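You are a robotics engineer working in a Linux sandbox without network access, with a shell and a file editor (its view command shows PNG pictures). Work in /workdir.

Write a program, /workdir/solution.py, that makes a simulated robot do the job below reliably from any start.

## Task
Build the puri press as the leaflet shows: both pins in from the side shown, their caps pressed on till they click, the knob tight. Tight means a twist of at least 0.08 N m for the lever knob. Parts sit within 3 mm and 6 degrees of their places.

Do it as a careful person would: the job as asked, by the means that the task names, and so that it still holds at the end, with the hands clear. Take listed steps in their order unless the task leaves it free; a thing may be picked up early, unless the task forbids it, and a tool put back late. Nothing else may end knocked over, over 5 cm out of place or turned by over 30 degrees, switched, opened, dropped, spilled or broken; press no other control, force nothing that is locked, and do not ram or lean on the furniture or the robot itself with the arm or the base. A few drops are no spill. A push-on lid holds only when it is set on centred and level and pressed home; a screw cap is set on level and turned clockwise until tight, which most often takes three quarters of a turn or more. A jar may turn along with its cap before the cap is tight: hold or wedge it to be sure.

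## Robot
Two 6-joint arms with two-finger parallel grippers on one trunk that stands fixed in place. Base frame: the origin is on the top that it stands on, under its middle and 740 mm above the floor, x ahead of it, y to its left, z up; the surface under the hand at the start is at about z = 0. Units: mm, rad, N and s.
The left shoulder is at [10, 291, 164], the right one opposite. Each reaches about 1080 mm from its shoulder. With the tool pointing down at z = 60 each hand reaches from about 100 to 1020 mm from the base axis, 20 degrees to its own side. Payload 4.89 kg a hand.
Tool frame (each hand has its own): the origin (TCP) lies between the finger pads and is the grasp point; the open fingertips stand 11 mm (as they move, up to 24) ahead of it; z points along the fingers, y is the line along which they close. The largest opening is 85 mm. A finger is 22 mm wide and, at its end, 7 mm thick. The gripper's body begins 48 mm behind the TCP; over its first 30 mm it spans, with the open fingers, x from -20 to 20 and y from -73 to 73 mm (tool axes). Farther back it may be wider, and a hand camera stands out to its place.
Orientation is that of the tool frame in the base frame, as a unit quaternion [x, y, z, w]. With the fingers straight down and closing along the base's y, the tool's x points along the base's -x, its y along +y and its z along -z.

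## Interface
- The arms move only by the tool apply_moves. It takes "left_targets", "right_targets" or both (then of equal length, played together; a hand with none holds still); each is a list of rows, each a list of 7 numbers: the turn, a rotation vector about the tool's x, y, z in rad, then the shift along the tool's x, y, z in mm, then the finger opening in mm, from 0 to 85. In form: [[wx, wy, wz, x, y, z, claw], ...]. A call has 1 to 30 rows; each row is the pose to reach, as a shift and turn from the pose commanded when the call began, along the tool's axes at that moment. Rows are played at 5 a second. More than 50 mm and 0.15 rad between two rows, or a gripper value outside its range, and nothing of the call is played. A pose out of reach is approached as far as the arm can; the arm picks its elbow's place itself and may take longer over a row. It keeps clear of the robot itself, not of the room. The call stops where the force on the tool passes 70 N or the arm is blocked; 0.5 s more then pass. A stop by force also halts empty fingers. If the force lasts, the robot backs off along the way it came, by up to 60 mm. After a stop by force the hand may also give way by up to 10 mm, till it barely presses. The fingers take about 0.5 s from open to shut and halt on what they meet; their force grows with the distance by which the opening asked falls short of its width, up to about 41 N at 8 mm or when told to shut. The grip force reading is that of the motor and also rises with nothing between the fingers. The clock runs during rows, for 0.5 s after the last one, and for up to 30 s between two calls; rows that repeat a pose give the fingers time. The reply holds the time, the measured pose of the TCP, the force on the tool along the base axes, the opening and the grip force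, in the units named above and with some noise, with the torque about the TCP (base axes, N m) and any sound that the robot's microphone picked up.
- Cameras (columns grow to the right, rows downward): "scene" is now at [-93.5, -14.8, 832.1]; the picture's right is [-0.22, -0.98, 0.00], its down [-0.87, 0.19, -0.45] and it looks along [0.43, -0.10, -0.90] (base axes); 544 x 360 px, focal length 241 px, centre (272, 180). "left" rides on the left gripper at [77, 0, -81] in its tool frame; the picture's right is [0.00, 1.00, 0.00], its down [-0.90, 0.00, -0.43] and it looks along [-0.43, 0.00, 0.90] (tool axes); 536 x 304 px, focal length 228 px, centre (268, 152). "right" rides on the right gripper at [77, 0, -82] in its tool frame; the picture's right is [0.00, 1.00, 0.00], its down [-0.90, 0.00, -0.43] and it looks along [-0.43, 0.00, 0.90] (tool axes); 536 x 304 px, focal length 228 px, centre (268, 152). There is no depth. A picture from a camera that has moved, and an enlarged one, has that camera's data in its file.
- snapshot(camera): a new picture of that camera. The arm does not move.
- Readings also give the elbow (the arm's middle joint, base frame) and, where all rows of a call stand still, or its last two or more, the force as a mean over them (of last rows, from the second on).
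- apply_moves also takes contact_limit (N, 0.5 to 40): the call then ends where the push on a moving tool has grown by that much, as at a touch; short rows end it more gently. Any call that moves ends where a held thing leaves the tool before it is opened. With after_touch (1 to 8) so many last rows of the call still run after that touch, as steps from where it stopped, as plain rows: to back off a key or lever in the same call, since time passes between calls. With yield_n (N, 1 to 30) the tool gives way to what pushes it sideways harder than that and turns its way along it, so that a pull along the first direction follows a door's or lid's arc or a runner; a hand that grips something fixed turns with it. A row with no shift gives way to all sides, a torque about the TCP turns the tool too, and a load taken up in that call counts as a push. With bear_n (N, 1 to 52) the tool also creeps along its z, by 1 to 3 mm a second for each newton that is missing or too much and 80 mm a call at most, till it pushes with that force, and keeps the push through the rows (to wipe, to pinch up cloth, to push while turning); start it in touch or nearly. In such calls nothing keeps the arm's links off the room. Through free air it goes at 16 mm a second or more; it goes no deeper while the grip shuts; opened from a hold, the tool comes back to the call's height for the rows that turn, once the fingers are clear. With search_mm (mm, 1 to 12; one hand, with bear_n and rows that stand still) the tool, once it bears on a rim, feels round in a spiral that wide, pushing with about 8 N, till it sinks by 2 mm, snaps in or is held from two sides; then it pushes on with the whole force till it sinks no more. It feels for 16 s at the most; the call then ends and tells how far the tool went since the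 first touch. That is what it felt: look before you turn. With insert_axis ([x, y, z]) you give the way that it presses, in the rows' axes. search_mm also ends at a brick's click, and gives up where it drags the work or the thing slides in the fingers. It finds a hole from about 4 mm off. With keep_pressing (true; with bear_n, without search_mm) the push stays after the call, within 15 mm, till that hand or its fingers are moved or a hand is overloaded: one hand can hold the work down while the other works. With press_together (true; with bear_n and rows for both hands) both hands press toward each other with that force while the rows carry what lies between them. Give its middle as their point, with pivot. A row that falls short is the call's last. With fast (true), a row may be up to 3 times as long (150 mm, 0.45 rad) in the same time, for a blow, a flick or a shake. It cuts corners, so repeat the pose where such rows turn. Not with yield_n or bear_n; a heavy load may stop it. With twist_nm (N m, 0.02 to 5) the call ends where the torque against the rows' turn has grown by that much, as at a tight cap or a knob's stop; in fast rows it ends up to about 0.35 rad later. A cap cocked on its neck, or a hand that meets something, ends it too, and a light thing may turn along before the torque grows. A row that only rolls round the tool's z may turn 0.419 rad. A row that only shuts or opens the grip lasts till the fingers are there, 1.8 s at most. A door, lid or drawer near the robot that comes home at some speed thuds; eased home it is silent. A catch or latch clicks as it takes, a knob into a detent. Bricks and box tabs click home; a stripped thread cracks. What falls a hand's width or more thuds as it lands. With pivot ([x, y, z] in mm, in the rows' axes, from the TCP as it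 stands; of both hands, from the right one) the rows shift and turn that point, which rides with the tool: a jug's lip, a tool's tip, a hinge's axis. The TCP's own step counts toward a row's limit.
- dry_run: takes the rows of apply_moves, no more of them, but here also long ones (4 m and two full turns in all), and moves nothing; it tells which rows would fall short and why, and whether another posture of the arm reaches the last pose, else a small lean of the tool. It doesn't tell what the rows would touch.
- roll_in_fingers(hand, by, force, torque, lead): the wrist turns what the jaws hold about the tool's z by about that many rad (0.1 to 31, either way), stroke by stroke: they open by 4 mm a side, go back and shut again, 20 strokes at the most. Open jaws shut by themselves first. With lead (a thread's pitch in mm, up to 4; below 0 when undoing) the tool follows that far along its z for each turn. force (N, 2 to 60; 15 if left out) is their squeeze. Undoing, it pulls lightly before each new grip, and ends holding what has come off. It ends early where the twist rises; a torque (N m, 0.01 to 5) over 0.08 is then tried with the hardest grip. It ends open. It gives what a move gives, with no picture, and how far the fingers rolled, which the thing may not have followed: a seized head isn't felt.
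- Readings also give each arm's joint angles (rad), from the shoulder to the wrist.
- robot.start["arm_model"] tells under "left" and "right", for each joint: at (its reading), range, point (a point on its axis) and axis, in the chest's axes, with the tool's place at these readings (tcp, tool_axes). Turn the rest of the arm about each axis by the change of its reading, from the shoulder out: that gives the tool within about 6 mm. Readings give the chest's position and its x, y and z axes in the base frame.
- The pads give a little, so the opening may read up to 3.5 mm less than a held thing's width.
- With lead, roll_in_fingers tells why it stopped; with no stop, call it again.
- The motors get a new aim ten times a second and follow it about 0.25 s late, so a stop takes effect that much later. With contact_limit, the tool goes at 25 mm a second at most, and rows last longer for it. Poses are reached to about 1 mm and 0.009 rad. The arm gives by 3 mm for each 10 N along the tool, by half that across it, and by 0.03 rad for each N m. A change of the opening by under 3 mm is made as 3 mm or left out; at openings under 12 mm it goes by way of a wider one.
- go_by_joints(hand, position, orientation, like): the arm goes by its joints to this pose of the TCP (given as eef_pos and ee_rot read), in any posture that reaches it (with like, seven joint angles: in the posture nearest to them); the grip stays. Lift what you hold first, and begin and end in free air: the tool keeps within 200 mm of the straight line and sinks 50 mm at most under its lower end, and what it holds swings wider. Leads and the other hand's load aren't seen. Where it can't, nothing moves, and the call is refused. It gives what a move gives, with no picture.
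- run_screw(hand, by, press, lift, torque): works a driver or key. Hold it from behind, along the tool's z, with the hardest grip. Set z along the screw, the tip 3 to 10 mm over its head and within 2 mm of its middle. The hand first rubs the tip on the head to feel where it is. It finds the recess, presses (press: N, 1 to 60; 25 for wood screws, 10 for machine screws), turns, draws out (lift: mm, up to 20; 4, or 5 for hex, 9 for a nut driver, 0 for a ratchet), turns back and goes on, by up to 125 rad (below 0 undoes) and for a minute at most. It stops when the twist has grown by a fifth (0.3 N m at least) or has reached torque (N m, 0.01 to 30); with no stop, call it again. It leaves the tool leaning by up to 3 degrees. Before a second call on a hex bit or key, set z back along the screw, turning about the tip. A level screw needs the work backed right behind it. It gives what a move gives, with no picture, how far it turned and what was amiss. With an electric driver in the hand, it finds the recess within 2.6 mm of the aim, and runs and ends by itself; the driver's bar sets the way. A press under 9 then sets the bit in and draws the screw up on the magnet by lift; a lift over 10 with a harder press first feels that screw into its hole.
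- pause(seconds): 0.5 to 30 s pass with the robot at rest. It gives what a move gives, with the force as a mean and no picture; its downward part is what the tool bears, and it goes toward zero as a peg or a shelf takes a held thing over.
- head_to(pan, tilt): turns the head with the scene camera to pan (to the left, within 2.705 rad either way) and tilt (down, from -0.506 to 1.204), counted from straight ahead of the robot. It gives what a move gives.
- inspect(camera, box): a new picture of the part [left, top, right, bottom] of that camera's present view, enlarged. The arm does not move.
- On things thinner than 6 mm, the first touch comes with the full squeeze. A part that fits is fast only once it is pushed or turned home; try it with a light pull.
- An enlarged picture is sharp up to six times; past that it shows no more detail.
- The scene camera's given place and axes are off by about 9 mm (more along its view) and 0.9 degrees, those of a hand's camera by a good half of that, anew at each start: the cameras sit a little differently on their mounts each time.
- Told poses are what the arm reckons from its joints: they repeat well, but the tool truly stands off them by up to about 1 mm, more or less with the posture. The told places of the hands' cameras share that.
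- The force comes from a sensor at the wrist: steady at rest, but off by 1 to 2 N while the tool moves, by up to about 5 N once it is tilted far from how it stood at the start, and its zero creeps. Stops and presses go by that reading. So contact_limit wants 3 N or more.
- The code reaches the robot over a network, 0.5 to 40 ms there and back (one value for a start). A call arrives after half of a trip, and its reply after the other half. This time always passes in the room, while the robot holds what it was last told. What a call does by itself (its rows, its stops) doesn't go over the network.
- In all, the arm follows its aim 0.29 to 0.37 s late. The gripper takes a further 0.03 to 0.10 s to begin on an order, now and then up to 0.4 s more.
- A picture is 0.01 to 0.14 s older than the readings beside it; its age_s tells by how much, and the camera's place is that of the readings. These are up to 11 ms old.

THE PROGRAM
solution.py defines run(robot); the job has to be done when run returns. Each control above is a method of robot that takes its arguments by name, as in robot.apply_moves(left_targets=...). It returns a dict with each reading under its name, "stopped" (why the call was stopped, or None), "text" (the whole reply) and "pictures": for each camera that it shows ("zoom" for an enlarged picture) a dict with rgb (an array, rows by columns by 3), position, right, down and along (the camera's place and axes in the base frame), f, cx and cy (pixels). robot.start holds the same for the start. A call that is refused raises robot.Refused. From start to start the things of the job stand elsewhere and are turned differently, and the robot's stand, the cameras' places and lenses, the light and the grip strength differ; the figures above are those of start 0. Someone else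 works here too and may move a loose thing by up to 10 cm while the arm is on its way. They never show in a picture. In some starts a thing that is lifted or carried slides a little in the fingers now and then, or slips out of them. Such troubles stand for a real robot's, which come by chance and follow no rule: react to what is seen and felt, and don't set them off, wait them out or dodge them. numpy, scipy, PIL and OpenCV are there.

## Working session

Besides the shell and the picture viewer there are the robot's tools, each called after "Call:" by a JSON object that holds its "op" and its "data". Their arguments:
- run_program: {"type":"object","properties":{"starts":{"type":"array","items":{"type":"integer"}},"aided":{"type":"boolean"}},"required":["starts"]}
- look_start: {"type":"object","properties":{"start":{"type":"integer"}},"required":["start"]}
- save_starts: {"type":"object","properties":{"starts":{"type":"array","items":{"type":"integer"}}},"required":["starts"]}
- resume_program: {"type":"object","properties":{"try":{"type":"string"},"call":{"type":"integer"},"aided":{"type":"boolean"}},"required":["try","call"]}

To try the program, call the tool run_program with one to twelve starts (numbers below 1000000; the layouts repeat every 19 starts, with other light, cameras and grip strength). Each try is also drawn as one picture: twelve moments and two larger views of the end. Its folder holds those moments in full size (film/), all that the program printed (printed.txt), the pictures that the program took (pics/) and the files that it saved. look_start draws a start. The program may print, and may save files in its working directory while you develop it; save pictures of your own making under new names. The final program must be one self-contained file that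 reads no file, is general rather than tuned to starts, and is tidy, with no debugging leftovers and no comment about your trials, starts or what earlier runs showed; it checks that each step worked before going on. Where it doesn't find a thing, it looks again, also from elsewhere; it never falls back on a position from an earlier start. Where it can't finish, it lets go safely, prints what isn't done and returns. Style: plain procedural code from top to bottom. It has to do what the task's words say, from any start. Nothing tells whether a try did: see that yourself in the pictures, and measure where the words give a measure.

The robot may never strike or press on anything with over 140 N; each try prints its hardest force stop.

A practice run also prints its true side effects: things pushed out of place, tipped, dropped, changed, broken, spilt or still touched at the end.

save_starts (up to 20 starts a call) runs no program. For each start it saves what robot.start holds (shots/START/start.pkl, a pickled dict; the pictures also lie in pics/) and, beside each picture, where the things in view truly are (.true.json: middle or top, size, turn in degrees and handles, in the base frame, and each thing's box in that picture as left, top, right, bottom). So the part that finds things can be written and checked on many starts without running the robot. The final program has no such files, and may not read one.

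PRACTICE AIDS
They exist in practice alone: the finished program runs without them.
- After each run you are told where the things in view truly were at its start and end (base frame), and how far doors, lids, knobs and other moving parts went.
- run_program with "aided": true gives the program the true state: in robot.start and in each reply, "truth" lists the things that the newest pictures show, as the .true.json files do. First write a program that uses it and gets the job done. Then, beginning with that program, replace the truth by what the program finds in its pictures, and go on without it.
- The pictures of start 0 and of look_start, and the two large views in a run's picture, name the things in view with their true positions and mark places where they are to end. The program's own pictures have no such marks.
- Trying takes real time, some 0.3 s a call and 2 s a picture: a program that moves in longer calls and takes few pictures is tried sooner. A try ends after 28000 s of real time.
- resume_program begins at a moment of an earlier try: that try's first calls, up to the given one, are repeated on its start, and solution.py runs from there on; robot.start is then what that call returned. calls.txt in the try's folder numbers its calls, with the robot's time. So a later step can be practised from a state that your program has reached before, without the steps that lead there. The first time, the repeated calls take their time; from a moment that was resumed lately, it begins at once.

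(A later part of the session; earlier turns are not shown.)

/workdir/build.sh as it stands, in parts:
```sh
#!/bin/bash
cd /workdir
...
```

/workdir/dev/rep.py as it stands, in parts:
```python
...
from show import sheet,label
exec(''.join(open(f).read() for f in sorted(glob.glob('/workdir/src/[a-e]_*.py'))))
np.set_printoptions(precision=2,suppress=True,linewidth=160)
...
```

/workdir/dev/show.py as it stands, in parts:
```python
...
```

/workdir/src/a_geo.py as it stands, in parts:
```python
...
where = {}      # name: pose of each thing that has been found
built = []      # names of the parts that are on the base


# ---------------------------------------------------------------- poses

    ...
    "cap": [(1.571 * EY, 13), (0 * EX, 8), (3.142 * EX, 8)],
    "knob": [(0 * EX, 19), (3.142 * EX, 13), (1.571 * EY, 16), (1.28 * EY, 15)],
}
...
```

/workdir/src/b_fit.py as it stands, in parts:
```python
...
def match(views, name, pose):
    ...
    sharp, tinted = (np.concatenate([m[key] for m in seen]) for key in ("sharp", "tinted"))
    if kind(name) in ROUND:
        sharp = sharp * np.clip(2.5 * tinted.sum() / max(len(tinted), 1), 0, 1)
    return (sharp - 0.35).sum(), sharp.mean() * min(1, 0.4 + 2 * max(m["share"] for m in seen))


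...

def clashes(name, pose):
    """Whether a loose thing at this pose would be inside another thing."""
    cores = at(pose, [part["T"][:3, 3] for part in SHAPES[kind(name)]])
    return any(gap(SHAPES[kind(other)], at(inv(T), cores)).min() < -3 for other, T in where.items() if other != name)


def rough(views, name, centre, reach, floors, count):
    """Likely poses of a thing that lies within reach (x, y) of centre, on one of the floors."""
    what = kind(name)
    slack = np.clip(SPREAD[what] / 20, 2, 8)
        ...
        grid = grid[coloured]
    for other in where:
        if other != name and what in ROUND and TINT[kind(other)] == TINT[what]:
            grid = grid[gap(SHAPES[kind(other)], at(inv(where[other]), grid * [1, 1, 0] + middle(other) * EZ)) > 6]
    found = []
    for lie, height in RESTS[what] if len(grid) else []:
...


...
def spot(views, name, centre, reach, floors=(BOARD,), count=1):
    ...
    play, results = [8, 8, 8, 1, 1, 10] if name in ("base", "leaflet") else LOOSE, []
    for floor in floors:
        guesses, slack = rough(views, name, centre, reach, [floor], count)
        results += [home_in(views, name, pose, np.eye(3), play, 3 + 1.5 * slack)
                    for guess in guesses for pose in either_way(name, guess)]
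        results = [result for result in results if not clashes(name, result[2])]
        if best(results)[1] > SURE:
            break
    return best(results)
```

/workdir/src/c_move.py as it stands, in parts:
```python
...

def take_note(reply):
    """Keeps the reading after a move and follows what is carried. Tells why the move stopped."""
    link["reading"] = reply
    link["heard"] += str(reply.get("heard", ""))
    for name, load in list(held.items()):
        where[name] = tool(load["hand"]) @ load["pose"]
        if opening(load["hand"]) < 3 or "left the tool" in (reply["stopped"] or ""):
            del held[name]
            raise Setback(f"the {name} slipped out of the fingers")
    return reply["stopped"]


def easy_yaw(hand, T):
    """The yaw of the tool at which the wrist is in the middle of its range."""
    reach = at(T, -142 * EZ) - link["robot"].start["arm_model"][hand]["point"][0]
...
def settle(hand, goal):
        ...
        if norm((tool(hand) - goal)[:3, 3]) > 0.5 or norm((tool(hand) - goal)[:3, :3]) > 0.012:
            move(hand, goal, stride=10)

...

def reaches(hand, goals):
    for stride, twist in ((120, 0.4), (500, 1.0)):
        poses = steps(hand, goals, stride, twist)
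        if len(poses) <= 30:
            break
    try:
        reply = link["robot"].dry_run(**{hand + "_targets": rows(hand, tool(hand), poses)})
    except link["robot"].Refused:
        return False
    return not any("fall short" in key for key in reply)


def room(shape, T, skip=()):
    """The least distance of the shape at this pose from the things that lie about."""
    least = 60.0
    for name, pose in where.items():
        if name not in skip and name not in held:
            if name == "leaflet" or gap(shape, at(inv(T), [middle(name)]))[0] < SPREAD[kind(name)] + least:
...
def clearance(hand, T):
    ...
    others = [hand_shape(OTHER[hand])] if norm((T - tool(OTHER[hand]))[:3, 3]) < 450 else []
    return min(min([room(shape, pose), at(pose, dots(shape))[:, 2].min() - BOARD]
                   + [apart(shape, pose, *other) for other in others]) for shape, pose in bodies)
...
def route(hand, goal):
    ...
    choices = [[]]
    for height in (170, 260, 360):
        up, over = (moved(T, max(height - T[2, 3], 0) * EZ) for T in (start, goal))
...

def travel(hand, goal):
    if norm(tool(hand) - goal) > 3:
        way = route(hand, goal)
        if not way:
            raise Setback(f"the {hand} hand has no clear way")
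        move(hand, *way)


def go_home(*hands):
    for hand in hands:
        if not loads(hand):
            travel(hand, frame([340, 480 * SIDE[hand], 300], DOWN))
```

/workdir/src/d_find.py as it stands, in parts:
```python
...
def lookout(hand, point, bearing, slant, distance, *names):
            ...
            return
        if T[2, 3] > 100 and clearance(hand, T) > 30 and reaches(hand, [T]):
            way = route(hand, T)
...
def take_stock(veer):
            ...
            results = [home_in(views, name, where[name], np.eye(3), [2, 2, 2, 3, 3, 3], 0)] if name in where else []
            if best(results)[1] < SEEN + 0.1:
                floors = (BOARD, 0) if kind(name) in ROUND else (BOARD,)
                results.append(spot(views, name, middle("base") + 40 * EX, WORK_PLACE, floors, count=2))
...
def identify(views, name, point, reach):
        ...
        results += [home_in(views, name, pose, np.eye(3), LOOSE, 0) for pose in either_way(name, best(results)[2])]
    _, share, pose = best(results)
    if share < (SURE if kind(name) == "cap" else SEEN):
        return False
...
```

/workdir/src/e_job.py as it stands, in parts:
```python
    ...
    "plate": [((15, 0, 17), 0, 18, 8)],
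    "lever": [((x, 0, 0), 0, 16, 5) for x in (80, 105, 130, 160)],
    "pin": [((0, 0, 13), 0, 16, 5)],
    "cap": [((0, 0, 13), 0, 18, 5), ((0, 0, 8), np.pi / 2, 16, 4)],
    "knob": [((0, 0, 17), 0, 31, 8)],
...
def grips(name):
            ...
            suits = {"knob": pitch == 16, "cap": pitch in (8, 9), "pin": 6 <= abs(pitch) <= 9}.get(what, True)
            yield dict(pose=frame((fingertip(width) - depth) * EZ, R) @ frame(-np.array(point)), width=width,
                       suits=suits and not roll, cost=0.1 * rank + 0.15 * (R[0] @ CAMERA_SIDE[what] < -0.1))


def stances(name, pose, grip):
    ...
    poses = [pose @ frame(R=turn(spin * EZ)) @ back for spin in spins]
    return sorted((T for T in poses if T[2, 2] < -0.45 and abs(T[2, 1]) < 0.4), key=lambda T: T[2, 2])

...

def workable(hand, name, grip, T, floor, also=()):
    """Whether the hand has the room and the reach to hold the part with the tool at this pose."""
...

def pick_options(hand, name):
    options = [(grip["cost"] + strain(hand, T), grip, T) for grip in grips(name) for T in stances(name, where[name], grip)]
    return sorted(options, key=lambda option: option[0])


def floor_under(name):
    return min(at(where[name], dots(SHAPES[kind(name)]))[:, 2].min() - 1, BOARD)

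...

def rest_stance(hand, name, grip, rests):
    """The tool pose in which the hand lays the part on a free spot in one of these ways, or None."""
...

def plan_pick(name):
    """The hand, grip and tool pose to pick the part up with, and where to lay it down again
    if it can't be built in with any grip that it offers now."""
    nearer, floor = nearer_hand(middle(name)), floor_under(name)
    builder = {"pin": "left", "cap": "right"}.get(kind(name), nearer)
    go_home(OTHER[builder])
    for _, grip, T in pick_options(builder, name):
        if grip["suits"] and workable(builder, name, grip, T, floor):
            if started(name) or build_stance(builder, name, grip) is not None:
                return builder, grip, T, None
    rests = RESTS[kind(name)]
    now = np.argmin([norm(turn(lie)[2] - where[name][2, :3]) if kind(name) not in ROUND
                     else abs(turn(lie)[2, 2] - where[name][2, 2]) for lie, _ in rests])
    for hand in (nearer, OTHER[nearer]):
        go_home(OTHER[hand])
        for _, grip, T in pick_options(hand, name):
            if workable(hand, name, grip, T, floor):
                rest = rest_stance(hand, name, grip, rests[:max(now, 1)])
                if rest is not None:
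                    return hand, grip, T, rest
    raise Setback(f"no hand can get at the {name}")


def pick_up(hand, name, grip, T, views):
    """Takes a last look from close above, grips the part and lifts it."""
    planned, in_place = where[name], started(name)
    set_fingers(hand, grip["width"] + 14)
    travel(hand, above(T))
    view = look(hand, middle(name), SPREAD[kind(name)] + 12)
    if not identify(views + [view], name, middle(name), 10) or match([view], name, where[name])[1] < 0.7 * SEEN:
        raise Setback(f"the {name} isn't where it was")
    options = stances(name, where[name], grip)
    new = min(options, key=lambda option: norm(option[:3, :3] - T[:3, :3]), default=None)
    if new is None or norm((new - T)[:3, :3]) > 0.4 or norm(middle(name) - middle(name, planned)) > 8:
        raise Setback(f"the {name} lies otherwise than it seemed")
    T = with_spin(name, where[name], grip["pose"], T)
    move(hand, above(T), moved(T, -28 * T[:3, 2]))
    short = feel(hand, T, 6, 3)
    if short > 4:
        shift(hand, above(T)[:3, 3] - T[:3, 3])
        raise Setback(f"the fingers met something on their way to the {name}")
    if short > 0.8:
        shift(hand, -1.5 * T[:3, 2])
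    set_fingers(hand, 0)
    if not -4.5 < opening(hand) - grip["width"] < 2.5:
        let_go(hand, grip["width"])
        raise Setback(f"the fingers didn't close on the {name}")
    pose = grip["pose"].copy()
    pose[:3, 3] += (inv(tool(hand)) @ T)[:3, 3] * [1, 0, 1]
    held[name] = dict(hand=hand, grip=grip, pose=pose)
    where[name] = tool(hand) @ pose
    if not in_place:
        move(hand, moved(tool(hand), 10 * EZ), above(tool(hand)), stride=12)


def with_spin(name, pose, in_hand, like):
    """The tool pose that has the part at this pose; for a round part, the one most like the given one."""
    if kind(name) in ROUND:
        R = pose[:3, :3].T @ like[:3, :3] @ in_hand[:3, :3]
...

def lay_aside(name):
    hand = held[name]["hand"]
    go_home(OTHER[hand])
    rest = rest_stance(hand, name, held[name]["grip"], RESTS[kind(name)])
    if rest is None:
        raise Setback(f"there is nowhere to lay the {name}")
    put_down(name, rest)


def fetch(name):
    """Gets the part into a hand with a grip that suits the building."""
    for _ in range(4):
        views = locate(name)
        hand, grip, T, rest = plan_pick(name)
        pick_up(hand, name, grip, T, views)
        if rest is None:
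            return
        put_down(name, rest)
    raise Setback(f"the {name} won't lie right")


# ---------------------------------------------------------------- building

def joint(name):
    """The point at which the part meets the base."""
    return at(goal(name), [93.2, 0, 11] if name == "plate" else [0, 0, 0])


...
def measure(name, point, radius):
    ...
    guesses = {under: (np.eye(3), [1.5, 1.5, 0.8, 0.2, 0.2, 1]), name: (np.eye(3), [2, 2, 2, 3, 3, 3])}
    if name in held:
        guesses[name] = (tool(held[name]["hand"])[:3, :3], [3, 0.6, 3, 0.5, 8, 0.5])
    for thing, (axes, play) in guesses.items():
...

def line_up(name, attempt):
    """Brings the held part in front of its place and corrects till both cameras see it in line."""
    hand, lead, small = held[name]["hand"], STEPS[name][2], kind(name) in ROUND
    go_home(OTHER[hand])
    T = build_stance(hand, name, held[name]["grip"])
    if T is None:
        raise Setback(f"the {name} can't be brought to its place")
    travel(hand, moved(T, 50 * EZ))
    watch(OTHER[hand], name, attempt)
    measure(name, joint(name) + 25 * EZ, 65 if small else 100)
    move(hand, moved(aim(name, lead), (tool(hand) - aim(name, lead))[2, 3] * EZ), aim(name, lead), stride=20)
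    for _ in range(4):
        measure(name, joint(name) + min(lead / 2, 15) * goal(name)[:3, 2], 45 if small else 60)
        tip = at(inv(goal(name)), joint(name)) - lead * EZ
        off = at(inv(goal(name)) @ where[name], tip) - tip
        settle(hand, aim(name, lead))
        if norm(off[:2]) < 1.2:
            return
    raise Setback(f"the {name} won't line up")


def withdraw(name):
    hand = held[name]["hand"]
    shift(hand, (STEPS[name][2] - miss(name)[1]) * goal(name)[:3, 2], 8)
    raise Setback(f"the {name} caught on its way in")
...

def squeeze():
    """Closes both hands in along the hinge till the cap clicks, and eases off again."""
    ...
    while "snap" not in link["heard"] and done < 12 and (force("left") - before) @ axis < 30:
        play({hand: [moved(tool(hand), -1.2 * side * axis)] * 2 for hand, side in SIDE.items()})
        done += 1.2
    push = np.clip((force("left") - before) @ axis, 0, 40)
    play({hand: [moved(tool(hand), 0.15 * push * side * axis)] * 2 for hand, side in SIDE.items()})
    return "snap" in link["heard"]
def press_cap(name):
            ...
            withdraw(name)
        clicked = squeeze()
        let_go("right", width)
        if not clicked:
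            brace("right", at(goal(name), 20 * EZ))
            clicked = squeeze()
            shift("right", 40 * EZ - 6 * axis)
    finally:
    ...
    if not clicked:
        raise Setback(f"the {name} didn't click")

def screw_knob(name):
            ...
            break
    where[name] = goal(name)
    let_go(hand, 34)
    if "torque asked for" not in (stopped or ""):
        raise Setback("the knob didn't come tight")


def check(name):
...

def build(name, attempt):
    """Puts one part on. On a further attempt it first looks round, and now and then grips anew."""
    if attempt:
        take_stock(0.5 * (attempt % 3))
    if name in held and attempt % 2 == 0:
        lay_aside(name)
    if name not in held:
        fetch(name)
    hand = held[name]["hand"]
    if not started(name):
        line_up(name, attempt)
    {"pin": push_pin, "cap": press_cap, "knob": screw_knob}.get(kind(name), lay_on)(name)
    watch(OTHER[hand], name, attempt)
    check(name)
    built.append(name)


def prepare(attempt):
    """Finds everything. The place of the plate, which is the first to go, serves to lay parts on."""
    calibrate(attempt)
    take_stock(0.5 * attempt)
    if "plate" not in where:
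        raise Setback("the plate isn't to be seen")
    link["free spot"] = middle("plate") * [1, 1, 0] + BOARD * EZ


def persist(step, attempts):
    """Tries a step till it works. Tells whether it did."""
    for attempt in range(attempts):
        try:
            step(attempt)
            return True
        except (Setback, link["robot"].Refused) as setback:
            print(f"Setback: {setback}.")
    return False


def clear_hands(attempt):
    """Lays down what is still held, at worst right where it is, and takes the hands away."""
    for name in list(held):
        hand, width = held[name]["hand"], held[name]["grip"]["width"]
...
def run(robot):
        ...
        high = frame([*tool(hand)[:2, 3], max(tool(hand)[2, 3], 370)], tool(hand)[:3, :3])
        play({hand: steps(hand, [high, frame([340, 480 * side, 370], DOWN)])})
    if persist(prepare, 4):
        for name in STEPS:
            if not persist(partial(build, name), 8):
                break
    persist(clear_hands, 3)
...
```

View /workdir/pics/m.png

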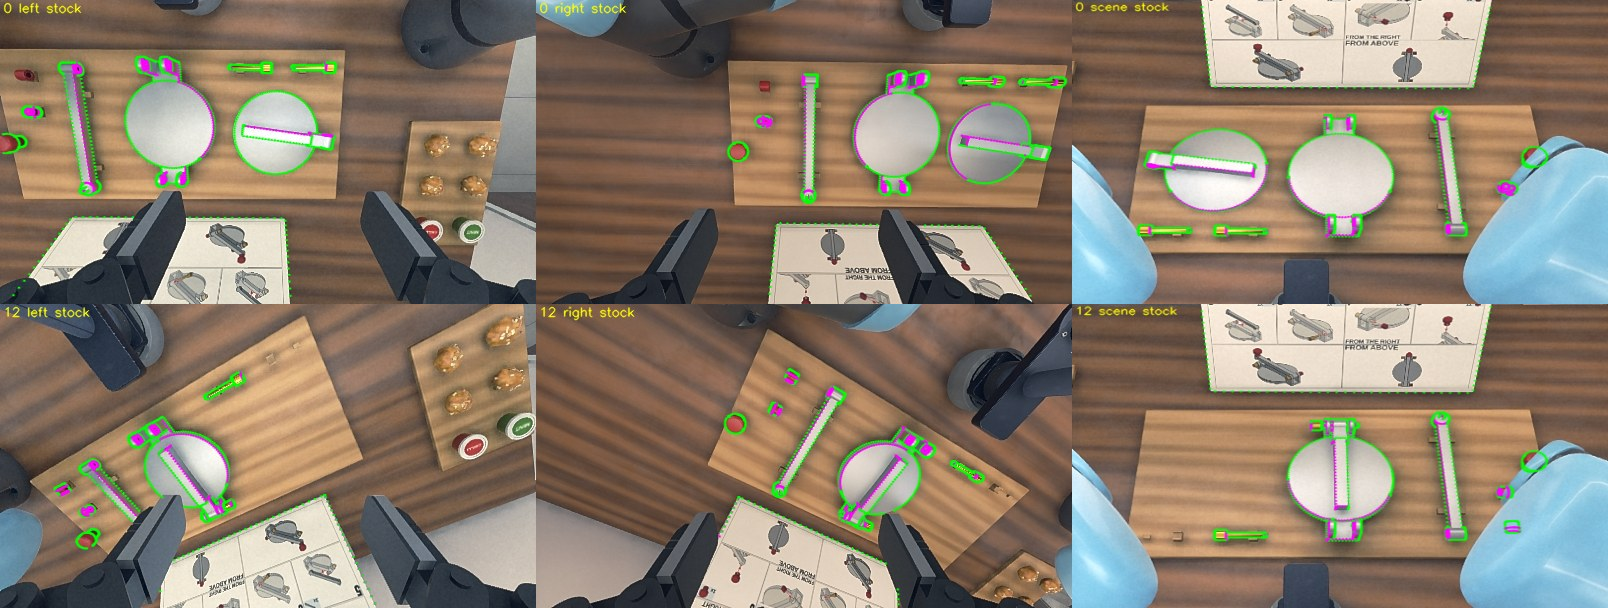

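```bash
cd /workdir; cat > dev/t23.py <<'EOF'
exec(open('/workdir/dev/rep.py').read())
ims=[]
for k in (13,14,15,17,18,19,20,23):
    D,V=load(f'/workdir/runs/015_start24/s{k:03d}.pkl'); n=D['args'][0]; T=tool(held[n]['hand']); ax=T[:3,:3]; play=np.array([3,0.6,3,0.5,8,0.5])
    t=time.time()
    pose0=T@held[n]['grip']['pose']; R=[]
    for a in np.arange(-4,5)*0.25:
        about=frame(middle(n,pose0),ax); p=about@frame(R=turn(a*EY))@inv(about)@pose0
        places=middle(n,p)+lattice((12,0,12),1.5)@ax.T
        q=peaks(V,n,[p[:3,:3]],places,1.5,1)[0][1]
        R.append(home_in(V,n,q,ax,play*2,0))
    def ih(p):
        H=inv(T)@p; G=held[n]['grip']['pose']; return f"{at(H,MIDDLE['cap'])-at(G,MIDDLE['cap'])} {rotvec((H@inv(G))[:3,:3])[1]:.2f}"
    b=best(R); print(k,round(time.time()-t,1),'best',round(b[0]),round(b[1],2),ih(b[2]),[round(r[0]) for r in R])
    ims.append(np.hstack([draw(v,{n:b[2]},str(k))[40:280,150:390] for v in V]))
sheet(ims,4)
EOF
python dev/t23.py
```

```text
13 0.4 best 57 0.68 [-0.96 -0.18 -5.42] -0.04 [-1, 7, 21, 54, 57, 47, 14, 16, 19]
14 0.4 best 65 0.72 [-1.03 -0.21 -5.4 ] -0.01 [10, 16, 21, 65, 64, 45, 46, 26, 7]
15 0.4 best 45 0.65 [-0.83 -0.19 -5.52] -0.04 [12, 10, 12, 44, 45, 21, 17, 4, 10]
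17 0.4 best 50 0.64 [-0.82  0.16 -5.05] -0.03 [-1, 7, 32, 49, 50, 36, 8, 7, 19]
18 0.4 best 36 0.59 [-0.69  0.17 -6.15] -0.44 [28, 29, 36, 34, 20, 14, 9, 11, -3]
19 0.4 best 51 0.65 [-2.42 -0.05 -5.15] -0.38 [46, 39, 48, 51, 37, 12, 9, 10, 11]
20 0.4 best 49 0.64 [-2.47 -0.04 -5.03] -0.41 [42, 34, 49, 37, 32, 13, 23, 18, 13]
23 0.4 best 58 0.67 [-0.42  0.03 -7.26] -0.43 [10, 38, 58, 53, 20, 3, 8, 14, 22]
```

View /workdir/pics/m.png

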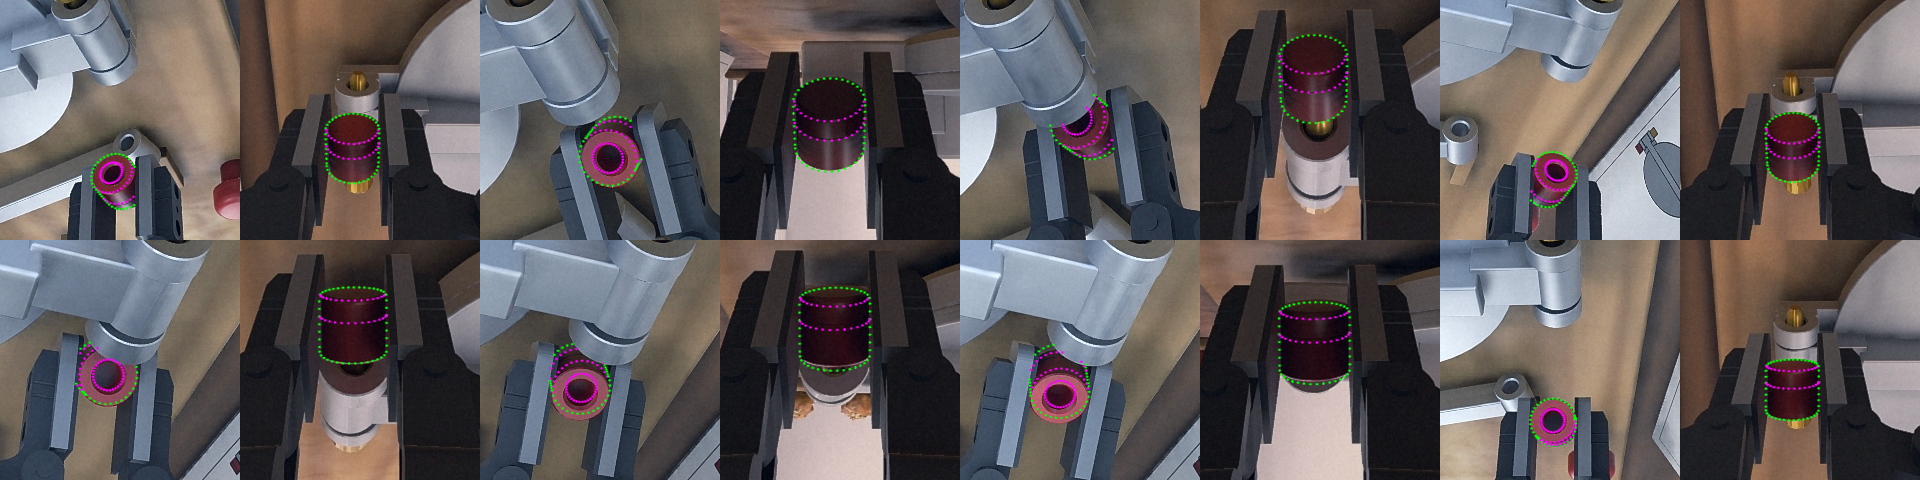

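```bash
cd /workdir; cat > dev/sub.py <<'EOF'
def sub(f,a,b):
    f='/workdir/src/'+{'A':'a_geo','B':'b_fit','C':'c_move','D':'d_find','E':'e_job','Z':'z_dev'}[f]+'.py'
    s=open(f).read(); assert s.count(a)==1,(f,s.count(a),a); open(f,'w').write(s.replace(a,b))
def func(f,name,new):
    """replace a whole top-level function"""
    import re
    f='/workdir/src/'+{'A':'a_geo','B':'b_fit','C':'c_move','D':'d_find','E':'e_job','Z':'z_dev'}[f]+'.py'
    s=open(f).read(); i=s.index(f'\ndef {name}(')+1; m=re.compile(r'\n\n\n(?=\S)').search(s,i); j=m.start() if m else len(s.rstrip('\n'))
    open(f,'w').write(s[:i]+new.strip('\n')+s[j:])
EOF
python - <<'EOF'
import sys; sys.path.insert(0,'dev')
from sub import *
sub('A','''    "knob": [(0 * EX, 19), (3.142 * EX, 13), (1.571 * EY, 16), (1.28 * EY, 15)],''',
        '''    "knob": [(0 * EX, 19), (1.571 * EY, 16), (1.28 * EY, 15), (3.142 * EX, 13)],''')
func('B','home_in','''
def close_in(views, name, pose, axes, play, reach, arc):
    """Closes in on a pose that is right to within reach mm and arc rad: first by ever finer
    sweeps, along and about those of the axes that have play, then by fitting."""
    views, slack = [dict(view) for view in views], max(reach / 5, 0.9)
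    while reach > 1.5:
        step = max(slack / SPREAD[kind(name)], arc / 10)
        places = middle(name, pose) + lattice(reach * (play[:3] > 2), slack) @ axes.T
        turns = turn(lattice([arc], step) * axes[:, play[3:].argmax()]) @ pose[:3, :3]
        pose = peaks(views, name, turns, places, slack, 1)[0][1]
        reach, arc, slack = 1.3 * slack, min(1.3 * step, arc), slack / 2
    pose = fit(views, {name: (pose, axes, play)}, [2, 1.4, 1, 0.7])[name]
    return (*match(views, name, pose), pose)


def home_in(views, name, pose, axes, play, reach):
    """The match and the exact pose of a thing that is within reach mm of this pose. The outline
    of a cap is much the same at any turn, so for a cap several turns are tried."""
    play, about = np.array(play), frame(middle(name, pose))
    hinge = axes[:, play[3:].argmax()]
    if kind(name) == "cap" and reach and abs(hinge @ pose[:3, 2]) < 0.8:
        return best(close_in(views, name, about @ frame(R=turn(angle * hinge)) @ inv(about) @ pose, axes, play, reach, 0)
                    for angle in np.linspace(-1.4, 1.4, 9))
    return close_in(views, name, pose, axes, play, reach, 2 * reach / SPREAD[kind(name)])
''')
func('B','clashes','''
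def clashes(name, pose):
    """Whether the thing at this pose would be inside another one that looks like it."""
    solids = [part for part in SHAPES[kind(name)] if "corner" in part or "radius" in part]
    cores = at(pose, [part["T"][:3, 3] for part in solids])
    depths = np.array([-gap([part], part["T"][None, :3, 3])[0] for part in solids])
    return any((gap(SHAPES[kind(other)], at(inv(T), cores)) < 0.6 * depths - 1.5).any()
               for other, T in where.items() if other != name and TINT[kind(other)] == TINT[kind(name)])
''')
sub('B','''    for other in where:
        if other != name and what in ROUND and TINT[kind(other)] == TINT[what]:
            grid = grid[gap(SHAPES[kind(other)], at(inv(where[other]), grid * [1, 1, 0] + middle(other) * EZ)) > 6]''',
'''        for other in where:
            if other != name and TINT[kind(other)] == TINT[what] and abs(middle(other)[2] - max(floors)) < 35:
                level = grid * [1, 1, 0] + middle(other) * EZ
                grid = grid[gap(SHAPES[kind(other)], at(inv(where[other]), level)) > 6]''')
sub('B','''    for floor in floors:
        guesses, slack = rough(views, name, centre, reach, [floor], count)''','''    for floor in floors:
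        guesses, slack = rough(views, name, centre, reach, [floor], count)''')
sub('B','abs(middle(other)[2] - max(floors)) < 35','abs(middle(other)[2] - floors[0]) < 35')

func('C','take_note','''
def take_note(reply):
    """Keeps the reading after a move and follows what is carried. Tells why the move stopped."""
    link["reading"] = reply
    link["heard"] += str(reply.get("heard", ""))
    for name, load in list(held.items()):
        where[name] = tool(load["hand"]) @ load["pose"]
        if opening(load["hand"]) < 3 or "left the tool" in (reply["stopped"] or ""):
            del held[name]
            if not started(name):
                del where[name]
            raise Setback(f"the {name} slipped out of the fingers")
    return reply["stopped"]
''')
func('C','move','''
def move(hand, *goals, stride=45.0, **options):
    stopped = play({hand: steps(hand, goals, stride) + [goals[-1]]}, **options)
    if stopped or norm((tool(hand) - goals[-1])[:3, 3]) > 6:
        raise Setback(f"the {hand} hand didn't get where it was sent")
''')
sub('C','move(hand, goal, stride=10)','move(hand, goal, stride=5, contact_limit=8)')
func('C','reaches','''
def reaches(hand, goals):
    for stride, twist in ((45, 0.135), (70, 0.25), (120, 0.4), (500, 1.0)):
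        poses = steps(hand, goals, stride, twist)
        if len(poses) <= 30:
            break
    try:
        reply = link["robot"].dry_run(**{hand + "_targets": rows(hand, tool(hand), poses)})
    except link["robot"].Refused:
        return False
    return not any("fall short" in key for key in reply)


def attainable(hand, poses):
    """Whether the arm can take the tool through these poses, wherever it is now."""
    return reaches(hand, [hub(hand, tool(hand)), hub(hand, poses[0]), *poses])
''')
sub('C','if name not in skip and name not in held:','if name not in skip:')
sub('C','[room(shape, pose), at(','[room(shape, pose, loads(hand)), at(')
sub('C','for height in (170, 260, 360):','for height in (120, 180, 260, 360):')
func('C','travel','''
def travel(hand, goal):
    """Goes to the goal by a clear way. A hand that is hemmed in first feels its way up."""
    for _ in range(3):
        way = route(hand, goal) if norm(tool(hand) - goal) > 3 else []
        if way is not None:
            return way and move(hand, *way)
        feel(hand, moved(tool(hand), 35 * EZ), 6, 5)
    raise Setback(f"the {hand} hand has no clear way")
''')
sub('C','frame([340, 480 * SIDE[hand], 300], DOWN)','frame([480, 560 * SIDE[hand], 300], DOWN)')
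sub('E','frame([340, 480 * side, 370], DOWN)','frame([480, 560 * side, 370], DOWN)')
sub('D','clearance(hand, T) > 30 and reaches(hand, [T])','clearance(hand, T) > 30 and attainable(hand, [T])')
sub('D','''    _, share, pose = best(results)
    if share < (SURE''','''    _, share, pose = best(result for result in results if result[1] and not clashes(name, result[2]))
    if share < (SURE''')
sub('D','''            if best(results)[1] < SEEN + 0.1:
''','''            results = [result for result in results if not clashes(name, result[2])]
            if best(results)[1] < SEEN + 0.1:
''')

sub('E','''    "lever": [((x, 0, 0), 0, 16, 5) for x in (80, 105, 130, 160)],
    "pin": [((0, 0, 13), 0, 16, 5)],
    "cap": [((0, 0, 13), 0, 18, 5), ((0, 0, 8), np.pi / 2, 16, 4)],''',
'''    "lever": [((x, 0, 0), roll * np.pi / 2, 16, 5) for roll in (0, 1, -1, 2) for x in (80, 105, 130, 160)],
    "pin": [((0, 0, 13), 0, 16, 5), ((0, 0, -20), 0, 8, 3)],
    "cap": [((0, 0, 13), 0, 18, 5), ((0, 0, 8), np.pi / 2, 16, 4)],''')
sub('E','''            yield dict(pose=frame((fingertip(width) - depth) * EZ, R) @ frame(-np.array(point)), width=width,
                       suits=suits and not roll, cost=0.1 * rank + 0.15 * (R[0] @ CAMERA_SIDE[what] < -0.1))''',
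'''            yield dict(pose=frame((fingertip(width) - depth) * EZ, R) @ frame(-np.array(point)), width=width,
                       suits=suits and not (rank if what in ROUND else roll), roll=abs(roll),
                       cost=0.1 * rank + 0.15 * (R[0] @ CAMERA_SIDE[what] < -0.1))''')
sub('E','abs(T[2, 1]) < 0.4)','abs(T[2, 1]) < 0.8)')
func('E','workable','''
def has_room(name, grip, T, floor):
    """Whether the hand has the room to come, hold the part with the tool at this pose, and go."""
    return all(at(T, dots(shape))[:, 2].min() > floor + 1
               and room(shape, T, [name]) > 0.8 and room(shape, (T + above(T)) / 2, [name]) > 0.8
               for shape in (gripper(grip["width"]), gripper(grip["width"] + 12)))


def workable(hand, name, grip, T, floor, also=()):
    return has_room(name, grip, T, floor) and attainable(hand, [above(T), T, moved(T, 10 * EZ), *also])


def in_hand(name):
    """The grip on a held part as it was last seen."""
    return dict(held[name]["grip"], pose=held[name]["pose"])
''')
func('E','pick_options','''
def pick_options(hand, name):
    """Grips with their tool poses, the easiest first and those that have failed last."""
    options = [(grip, T) for grip in grips(name) for T in stances(name, where[name], grip)]
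    return sorted(options, key=lambda option: option[0]["cost"] + strain(hand, option[1]) + sum(
        0.6 * np.exp(-(norm((option[1] - snag) * [30, 30, 30, 1]) / 22) ** 2) for snag in snags))
''')
sub('A','''built = []      # names of the parts that are on the base
''','''built = []      # names of the parts that are on the base
fast = []       # names of the caps that have clicked, and of the knob once it is tight
snags = []      # tool poses at which a grip has failed
''')
func('E','plan_pick','''
def plan_pick(name):
    """The hand, grip and tool pose to pick the part up with, and where to lay it down again
    if it can't be built in with any grip that it offers now."""
    nearer, floor, rests = nearer_hand(middle(name)), floor_under(name), RESTS[kind(name)]
    builder = {"pin": "left", "cap": "right"}.get(kind(name), nearer)
    go_home(OTHER[builder])
    for grip, T in pick_options(builder, name):
        if (grip["suits"] or name == "lever") and workable(builder, name, grip, T, floor):
            if grip["roll"] or started(name) or build_stance(builder, name, grip) is not None:
                return builder, grip, T, None
    now = np.argmin([norm(turn(lie)[2] - where[name][2, :3]) if kind(name) not in ROUND
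                     else abs(turn(lie)[2, 2] - where[name][2, 2]) for lie, _ in rests])
    for choice in (rests[:1], rests[1:2] if name == "knob" and now == 3 else rests[now:now + 1]):
        for hand in (nearer, OTHER[nearer]):
            go_home(OTHER[hand])
            for grip, T in pick_options(hand, name):
                if has_room(name, grip, T, floor) and rest_options(hand, name, grip, choice):
                    rest = rest_stance(hand, name, grip, choice) if workable(hand, name, grip, T, floor) else None
                    if rest is not None:
                        return hand, grip, T, rest
    raise Setback(f"no hand can get at the {name}")
''')
func('E','rest_stance','''
def rest_options(hand, name, grip, rests):
    """Tool poses that lay the part on a free spot in one of these ways, the best first."""
    spots, options = link["free spot"] + lattice((45, 45, 0), 22.5), []
    crowd = [gap(SHAPES[kind(n)], at(inv(T), spots)) for n, T in where.items() if n != name]
    free = spots[np.argmax(np.minimum(np.min(crowd, 0), 70) - 0.1 * norm(spots - link["free spot"], axis=1))]
    for rank, (lie, _) in enumerate(rests):
        for yaw in np.arange(4) * np.pi / 2:
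            R = turn(yaw * EZ) @ turn(lie)
            pose = frame(free - R @ MIDDLE[kind(name)], R)
            pose[2, 3] += BOARD + 0.7 - at(pose, dots(SHAPES[kind(name)]))[:, 2].min()
            askew = 1 - R[:, 2] @ goal(name)[:3, 2]
            if room(SHAPES[kind(name)], pose, [name]) > 3:
                options += [(rank + 0.2 * askew + strain(hand, T), T) for T in stances(name, pose, grip)]
    return [T for _, T in sorted(options, key=lambda option: option[0])[:10]]


def rest_stance(hand, name, grip, rests, floor=BOARD):
    return next((T for T in rest_options(hand, name, grip, rests) if workable(hand, name, grip, T, floor)), None)
''')
func('E','pick_up','''
def pick_up(hand, name, grip, T, views):
    """Takes a last look from close above, grips the part and lifts it, or takes it from the other hand."""
    planned, in_place = where[name], started(name)
    set_fingers(hand, grip["width"] + 14)
    travel(hand, above(T))
    view = look(hand, middle(name), SPREAD[kind(name)] + 12)
    if not identify(views + [view], name, middle(name), 10) or match([view], name, where[name])[1] < 0.5 * SEEN:
        raise Setback(f"the {name} isn't where it was")
    new = with_spin(name, where[name], grip["pose"], T)
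    if norm((new - T)[:3, :3]) > 0.4 or norm(middle(name) - middle(name, planned)) > 8:
        raise Setback(f"the {name} lies otherwise than it seemed")
    T = new
    move(hand, above(T), moved(T, -28 * T[:3, 2]))
    short = feel(hand, T, 6, 3)
    if short > 4:
        snags.append(T)
        shift(hand, above(T)[:3, 3] - T[:3, 3])
        raise Setback(f"the fingers met something on their way to the {name}")
    if short > 0.8:
        shift(hand, -1.5 * T[:3, 2])
    set_fingers(hand, 0)
    if not -4.5 < opening(hand) - grip["width"] < 2.5:
        snags.append(T)
        let_go(hand, grip["width"])
        raise Setback(f"the fingers didn't close on the {name}")
    giver, pose = held.get(name), grip["pose"].copy()
    pose[:3, 3] += (inv(tool(hand)) @ T)[:3, 3] * [1, 0, 1]
    held[name] = dict(hand=hand, grip=grip, pose=pose)
    where[name] = tool(hand) @ pose
    if giver:
        let_go(giver["hand"], giver["grip"]["width"])
    elif not in_place:
        move(hand, moved(tool(hand), 10 * EZ), above(tool(hand)), stride=12)
''')
func('E','lay_aside','''
def lay_aside(name):
    hand = held[name]["hand"]
    go_home(OTHER[hand])
    rest = rest_stance(hand, name, in_hand(name), RESTS[kind(name)], BOARD - 8)
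    if rest is None:
        raise Setback(f"there is nowhere to lay the {name}")
    put_down(name, rest)


def hand_over(name):
    """Passes a part that lay on its side or back to the other hand, a quarter turn more upright."""
    giver, roll = held[name]["hand"], held[name]["grip"]["roll"]
    taker = OTHER[giver]
    go_home(taker)
    for yaw in (0, np.pi):
        R = turn(-SIDE[giver] * np.pi / 4 * EX) @ turn(yaw * EZ) @ DOWN
        offer = frame(link["free spot"] + 70 * EZ - R @ middle(name, held[name]["pose"]), R)
        for grip in sorted(grips(name), key=lambda grip: grip["cost"]):
            for T in stances(name, offer @ held[name]["pose"], grip):
                if (grip["roll"] < roll and apart(gripper(30), offer, gripper(30), T) > 12
                        and has_room(name, grip, T, BOARD) and attainable(giver, [offer])):
                    travel(giver, offer)
                    if attainable(taker, [above(T), T]):
                        return pick_up(taker, name, grip, T, [look(giver, middle(name), SPREAD[name])])
    raise Setback(f"the {name} can't be passed from hand to hand")
''')
func('E','fetch','''
def fetch(name):
    """Gets the part into a hand with a grip that suits the building."""
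    for _ in range(4):
        views = locate(name)
        hand, grip, T, rest = plan_pick(name)
        pick_up(hand, name, grip, T, views)
        if rest is None:
            while held[name]["grip"]["roll"]:
                hand_over(name)
            return
        put_down(name, rest)
    raise Setback(f"the {name} won't lie right")
''')
func('E','line_up','''
def line_up(name, attempt):
    """Brings the held part in front of its place and corrects till both cameras see it in line."""
    hand, lead, small = held[name]["hand"], STEPS[name][2], kind(name) in ROUND
    go_home(OTHER[hand])
    T = build_stance(hand, name, in_hand(name))
    if T is None:
        raise Setback(f"the {name} can't be brought to its place")
    travel(hand, moved(T, 50 * EZ))
    watch(OTHER[hand], name, attempt)
    measure(name, joint(name) + 25 * EZ, 65 if small else 100)
    for _ in range(5):
        T = aim(name, lead)
        if norm((T - tool(hand))[:3, :3]) > 0.45 or not has_room(name, in_hand(name), T, BOARD):
            raise Setback(f"the {name} has shifted too far in the fingers")
        tip = at(inv(goal(name)), joint(name)) - lead * EZ
        off = at(inv(goal(name)) @ where[name], tip) - tip
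        if norm(off[:2]) < 1.2 and abs(off[2] - lead) < 6:
            return settle(hand, T)
        over = moved(T, max((tool(hand) - T)[2, 3], 0) * EZ)
        move(hand, *[over] * (norm(over - T) > 10), T, stride=5, contact_limit=8)
        measure(name, joint(name) + min(lead / 2, 15) * goal(name)[:3, 2], 45 if small else 60)
    raise Setback(f"the {name} won't line up")
''')
sub('E','''        raise Setback(f"the {name} didn't click")''','''        raise Setback(f"the {name} didn't click")''')
sub('E','''        clicked = squeeze()
        let_go("right", width)
        if not clicked:
            brace("right", at(goal(name), 20 * EZ))
            clicked = squeeze()
''','''        squeeze(name)
        let_go("right", width)
        if name not in fast:
            brace("right", at(goal(name), 20 * EZ))
            squeeze(name)
''')
sub('E','''    if not clicked:
        raise Setback(f"the {name} didn't click")''','''    if name not in fast:
        raise Setback(f"the {name} didn't click")''')
sub('E','def squeeze():','def squeeze(name):')
sub('E','''    push = np.clip((force("left") - before) @ axis, 0, 40)
''','''    if "snap" in link["heard"]:
        fast.append(name)
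    push = np.clip((force("left") - before) @ axis, 0, 40)
''')
sub('E','''for hand, side in SIDE.items()})
    return "snap" in link["heard"]
''','''for hand, side in SIDE.items()})
''')
sub('E','''    where[name] = goal(name)
    let_go(hand, 34)
    if "torque asked for" not in (stopped or ""):
''','''    where[name] = goal(name)
    if "torque asked for" in (stopped or ""):
        fast.append(name)
    let_go(hand, 34)
    if name not in fast:
''')
func('E','check','''
def check(name, attempt):
    """Looks from both hands whether the part sits on its place."""
    for hand in SIDE:
        if norm(tool(hand)[:3, 3] - joint(name)) > 330 or (attempt and name in fast):
            watch(hand, name, attempt)
    measure(name, joint(name), 90 if kind(name) not in ROUND else 50)
    limits = (3, PIN_SHORT + 5, 0.17) if kind(name) == "pin" else (2.5, 2.8, 0.1)
    if (np.abs(miss(name)) > limits).any():
        raise Setback(f"the {name} doesn't sit right")
''')
func('E','build','''
def build(name, attempt):
    """Puts one part on. On a further attempt it first looks round, and now and then grips anew."""
    if attempt:
        take_stock(0.5 * (attempt % 3))
    if name in held and (attempt % 2 == 0 or build_stance(held[name]["hand"], name, in_hand(name)) is None):
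        lay_aside(name)
    if name not in fast:
        if name not in held:
            fetch(name)
        hand = held[name]["hand"]
        if not started(name):
            line_up(name, attempt)
        {"pin": push_pin, "cap": press_cap, "knob": screw_knob}.get(kind(name), lay_on)(name)
        watch(OTHER[hand], name, attempt)
    check(name, attempt)
    built.append(name)


def true_up(attempt):
    """Looks over the whole press. If plate or lever stand askew in their hinges, a pinch over
    both brings them to the middle."""
    centre, askew = middle("base") + 20 * EZ, 0
    go_home(*SIDE)
    for hand, side in SIDE.items():
        lookout(hand, centre, -side * (np.pi / 2 + 0.2 * attempt), 0.6, 300, "plate", "lever")
    for name in ("plate", "lever"):
        measure(name, centre, 120)
        askew = max(askew, abs(at(inv(goal(name)), middle(name))[1]))
    if askew > 1.8:
        hand = list(SIDE)[attempt % 2]
        T = goal("plate") @ frame([15, 0, 9 + fingertip(18) + 4], DOWN)
        go_home(OTHER[hand])
        set_fingers(hand, 45)
        travel(hand, moved(T, 60 * EZ))
        if feel(hand, T, 6, 4) < 3:
            settle(hand, T)
            set_fingers(hand, 0)
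        let_go(hand, 30)
        raise Setback("plate or lever stood askew")
''')
sub('E','''    if persist(prepare, 4):
        for name in STEPS:
            if not persist(partial(build, name), 8):
                break
    persist(clear_hands, 3)
    missing = [name for name in STEPS if name not in built]
    print(f"Not done: {', '.join(missing)}." if missing else "The press is built.")''',
'''    done = persist(prepare, 4) and all(persist(partial(build, name), 9) for name in STEPS) and persist(true_up, 4)
    persist(clear_hands, 3)
    missing = [name for name in STEPS if name not in built] or ["setting plate and lever straight"]
    print("The press is built." if done else f"Not done: {', '.join(missing)}.")''')
sub('Z',"_wrap('squeeze', after=lambda r: f\"{r} FL","_wrap('squeeze', after=lambda r, n: f\"{n in fast} FL")
sub('Z',"_wrap('check', before=lambda n: n)","_wrap('check', before=lambda n, a: n); _wrap('true_up', before=lambda a: a); _wrap('hand_over', before=lambda n: n)")
sub('Z',"""    if name in held:
        D =""","""    if name in ('plate', 'lever'): s += f" mid {at(inv(goal(name)), middle(name))[1]:.1f}"
    if name in held:
        D =""")
EOF
./build.sh; cat > dev/t24.py <<'EOF'
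exec(open('/workdir/dev/rep.py').read())
for f in ['015_start44/s000','015_start44/s028','014_start40/s000','014_start27/s000']:
    D,V=load(f'/workdir/runs/{f}.pkl'); overview=lambda v:V; t=time.time(); take_stock(0); print(f,round(time.time()-t),'s')
    for n,T in where.items():
        if kind(n) in ROUND and n not in built: print('   ',n,ps(n,T),round(match(V,n,T)[1],2))
for f in ['015_start44/s029','015_start44/s034','014_start35/s026','014_start35/s027','015_start59/s012']:
    D,V=load(f'/workdir/runs/{f}.pkl'); n=D['args'][0]; t=time.time()
    print(f,identify(V,*D['args']),ps(n,where[n]),round(time.time()-t,1))
for k in (13,14,23):
    D,V=load(f'/workdir/runs/015_start24/s{k:03d}.pkl'); it=iter(V); look=lambda *a:next(it); n=D['args'][0]; t=time.time(); measure(*D['args'])
    H,G=held[n]['pose'],held[n]['grip']['pose']; print(k,middle(n,H)-middle(n,G),rotvec((H@inv(G))[:3,:3])[1],round(time.time()-t,1))
EOF
python dev/t24.py
```

```text
1524 solution.py
015_start44/s000 55 s
    far pin [136.7 197.4  24.9] z[0.01 1.   0.01] yaw88.9 0.62
    near pin [136.6  92.7  25.2] z[ 0.01  1.   -0.  ] yaw-90.7 0.58
    knob [ 261.7 -330.6   31.8] z[-0.01  0.01  1.  ] yaw18.8 0.69
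    far cap [ 209.2 -281.9   30.4] z[ 1.   -0.07  0.02] yaw-8.3 0.6
    near cap [ 150.3 -282.3   32.1] z[-1.    0.05  0.03] yaw176.8 0.54
015_start44/s028 13 s
    knob [ 262.1 -331.    31.7] z[-0.01  0.01  1.  ] yaw18.8 0.69
    near cap [ 275.6 -334.5   20.7] z[-0.95 -0.3   0.05] yaw-163.9 0.56
014_start40/s000 43 s
    far pin [135.5 192.9  26. ] z[-0.01  1.    0.  ] yaw90.6 0.63
    near pin [135.6 295.6  27.2] z[-0.01  1.    0.02] yaw90.8 0.38
    knob [ 347.4 -212.3   29.5] z[-0.04  0.04  1.  ] yaw-21.8 0.72
    far cap [ 208.4 -182.8   30.5] z[ 1.   -0.04  0.05] yaw-1.8 0.7
    near cap [ 149.1 -183.6   26.8] z[-0.02 -1.   -0.01] yaw93.0 0.57
014_start27/s000 42 s
    far pin [237.  246.3  25.5] z[ 0.02  1.   -0.01] yaw-91.5 0.69
    near pin [237.4 141.7  26.1] z[-0.    1.    0.01] yaw90.2 0.65
    knob [ 539.5 -270.9   12.8] z[ 0.05 -0.02 -1.  ] yaw25.0 0.72
    far cap [ 309.1 -233.5   31.1] z[ 1.   -0.06  0.02] yaw-1.9 0.7
    near cap [ 250.  -233.6   29. ] z[-0.01 -1.    0.03] yaw-93.2 0.66
015_start44/s029 False [ 275.3 -334.    13.6] z[-0.01 -0.06 -1.  ] yaw5.3 3.6
015_start44/s034 True [ 149.3 -282.9   28.6] z[ 0.01 -1.    0.  ] yaw-95.7 1.9
014_start35/s026 True [ 249.7 -283.    28.5] z[ 0.01 -1.   -0.02] yaw88.9 2.5
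014_start35/s027 True [ 249.7 -283.2   28.4] z[ 0.01 -1.   -0.03] yaw88.1 3.6
015_start59/s012 True [326.4  63.2  41.2] z[ 0.03  1.   -0.05] yaw83.7 3.7
13 [-0.91 -0.15 -5.63] -0.027099854129935656 1.3
14 [-1.   -0.16 -5.49] 0.00037189625850186475 1.2
23 [-1.14  0.25 -6.47] -0.410715271238582 1.2
```

```bash
cd /workdir; python - <<'EOF'
import sys; sys.path.insert(0,'dev')
from sub import *
sub('B','''    if kind(name) in ROUND:
        sharp = sharp * np.clip(2.5 * tinted.sum() / max(len(tinted), 1), 0, 1)
    return (sharp - 0.35).sum(), sharp.mean() * min(1, 0.4 + 2 * max(m["share"] for m in seen))''',
'''    shown = 2 * max(m["share"] for m in seen)
    if kind(name) in ROUND:
        sharp = sharp * np.clip(2.5 * tinted.sum() / max(len(tinted), 1), 0, 1) * min(1, 0.1 + shown)
    return (sharp - 0.35).sum(), sharp.mean() * min(1, 0.4 + shown)''')
EOF
./build.sh; sed -i "s/for f in \['015_start44\/s000','015_start44\/s028','014_start40\/s000','014_start27\/s000'\]/for f in ['015_start44\/s028']/" dev/t24.py; cat >> dev/t24.py <<'EOF'
for f in sorted(glob.glob('/workdir/runs/015_start41/s*.pkl')):
    D=pickle.load(open(f,'rb'))
    if D['call']=='measure' and kind(D['args'][0]) in ROUND:
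        D,V=load(f); it=iter(V); look=lambda *a:next(it); n=D['args'][0]; measure(*D['args']); print(n,n in held,round(match(V,n,where[n])[1],2),[round(m['share'],2) for m in (marks(v,n,where[n],.8) for v in V) if m],end='; ')
EOF
python dev/t24.py
```

```text
1525 solution.py
015_start44/s028 16 s
    knob [ 262.1 -331.    31.7] z[-0.01  0.01  1.  ] yaw18.8 0.69
    near cap [ 275.6 -334.5   20.7] z[-0.95 -0.3   0.05] yaw-163.9 0.56
015_start44/s029 False [ 275.3 -334.    13.6] z[-0.01 -0.06 -1.  ] yaw5.3 4.0
015_start44/s034 True [ 149.3 -282.9   28.6] z[ 0.01 -1.    0.  ] yaw-95.7 2.3
014_start35/s026 True [ 249.7 -283.    28.5] z[ 0.01 -1.   -0.02] yaw88.9 2.8
014_start35/s027 True [ 249.7 -283.2   28.4] z[ 0.01 -1.   -0.03] yaw88.1 4.2
015_start59/s012 True [326.4  63.2  41.2] z[ 0.03  1.   -0.05] yaw83.7 4.0
13 [-0.91 -0.15 -5.63] -0.027099854129935656 1.3
14 [-1.   -0.16 -5.49] 0.00037189625850186475 1.1
23 [-1.14  0.25 -6.47] -0.410715271238582 1.2
far pin True 0.69 [np.float64(1.0), np.float64(0.95)]; far pin True 0.77 [np.float64(1.0), np.float64(0.57)]; far pin False 0.71 [np.float64(0.44), np.float64(0.72)]; far cap True 0.65 [np.float64(0.87), np.float64(0.91)]; far cap True 0.66 [np.float64(0.79), np.float64(0.85)]; far cap False 0.72 [np.float64(0.37), np.float64(1.0)]; near pin True 0.75 [np.float64(1.0), np.float64(0.94)]; near pin True 0.81 [np.float64(0.9), np.float64(0.47)]; near pin True 0.8 [np.float64(0.92), np.float64(0.56)]; near pin False 0.8 [np.float64(0.44), np.float64(0.79)]; near cap True 0.67 [np.float64(0.84), np.float64(0.99)]; near cap True 0.69 [np.float64(0.74), np.float64(0.83)]; near cap False 0.78 [np.float64(0.52), np.float64(1.0)]; knob True 0.84 [np.float64(0.83), np.float64(0.88)]; knob True 0.82 [np.float64(0.81), np.float64(0.89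)]; knob False 0.88 [np.float64(1.0), np.float64(1.0)]; 
```

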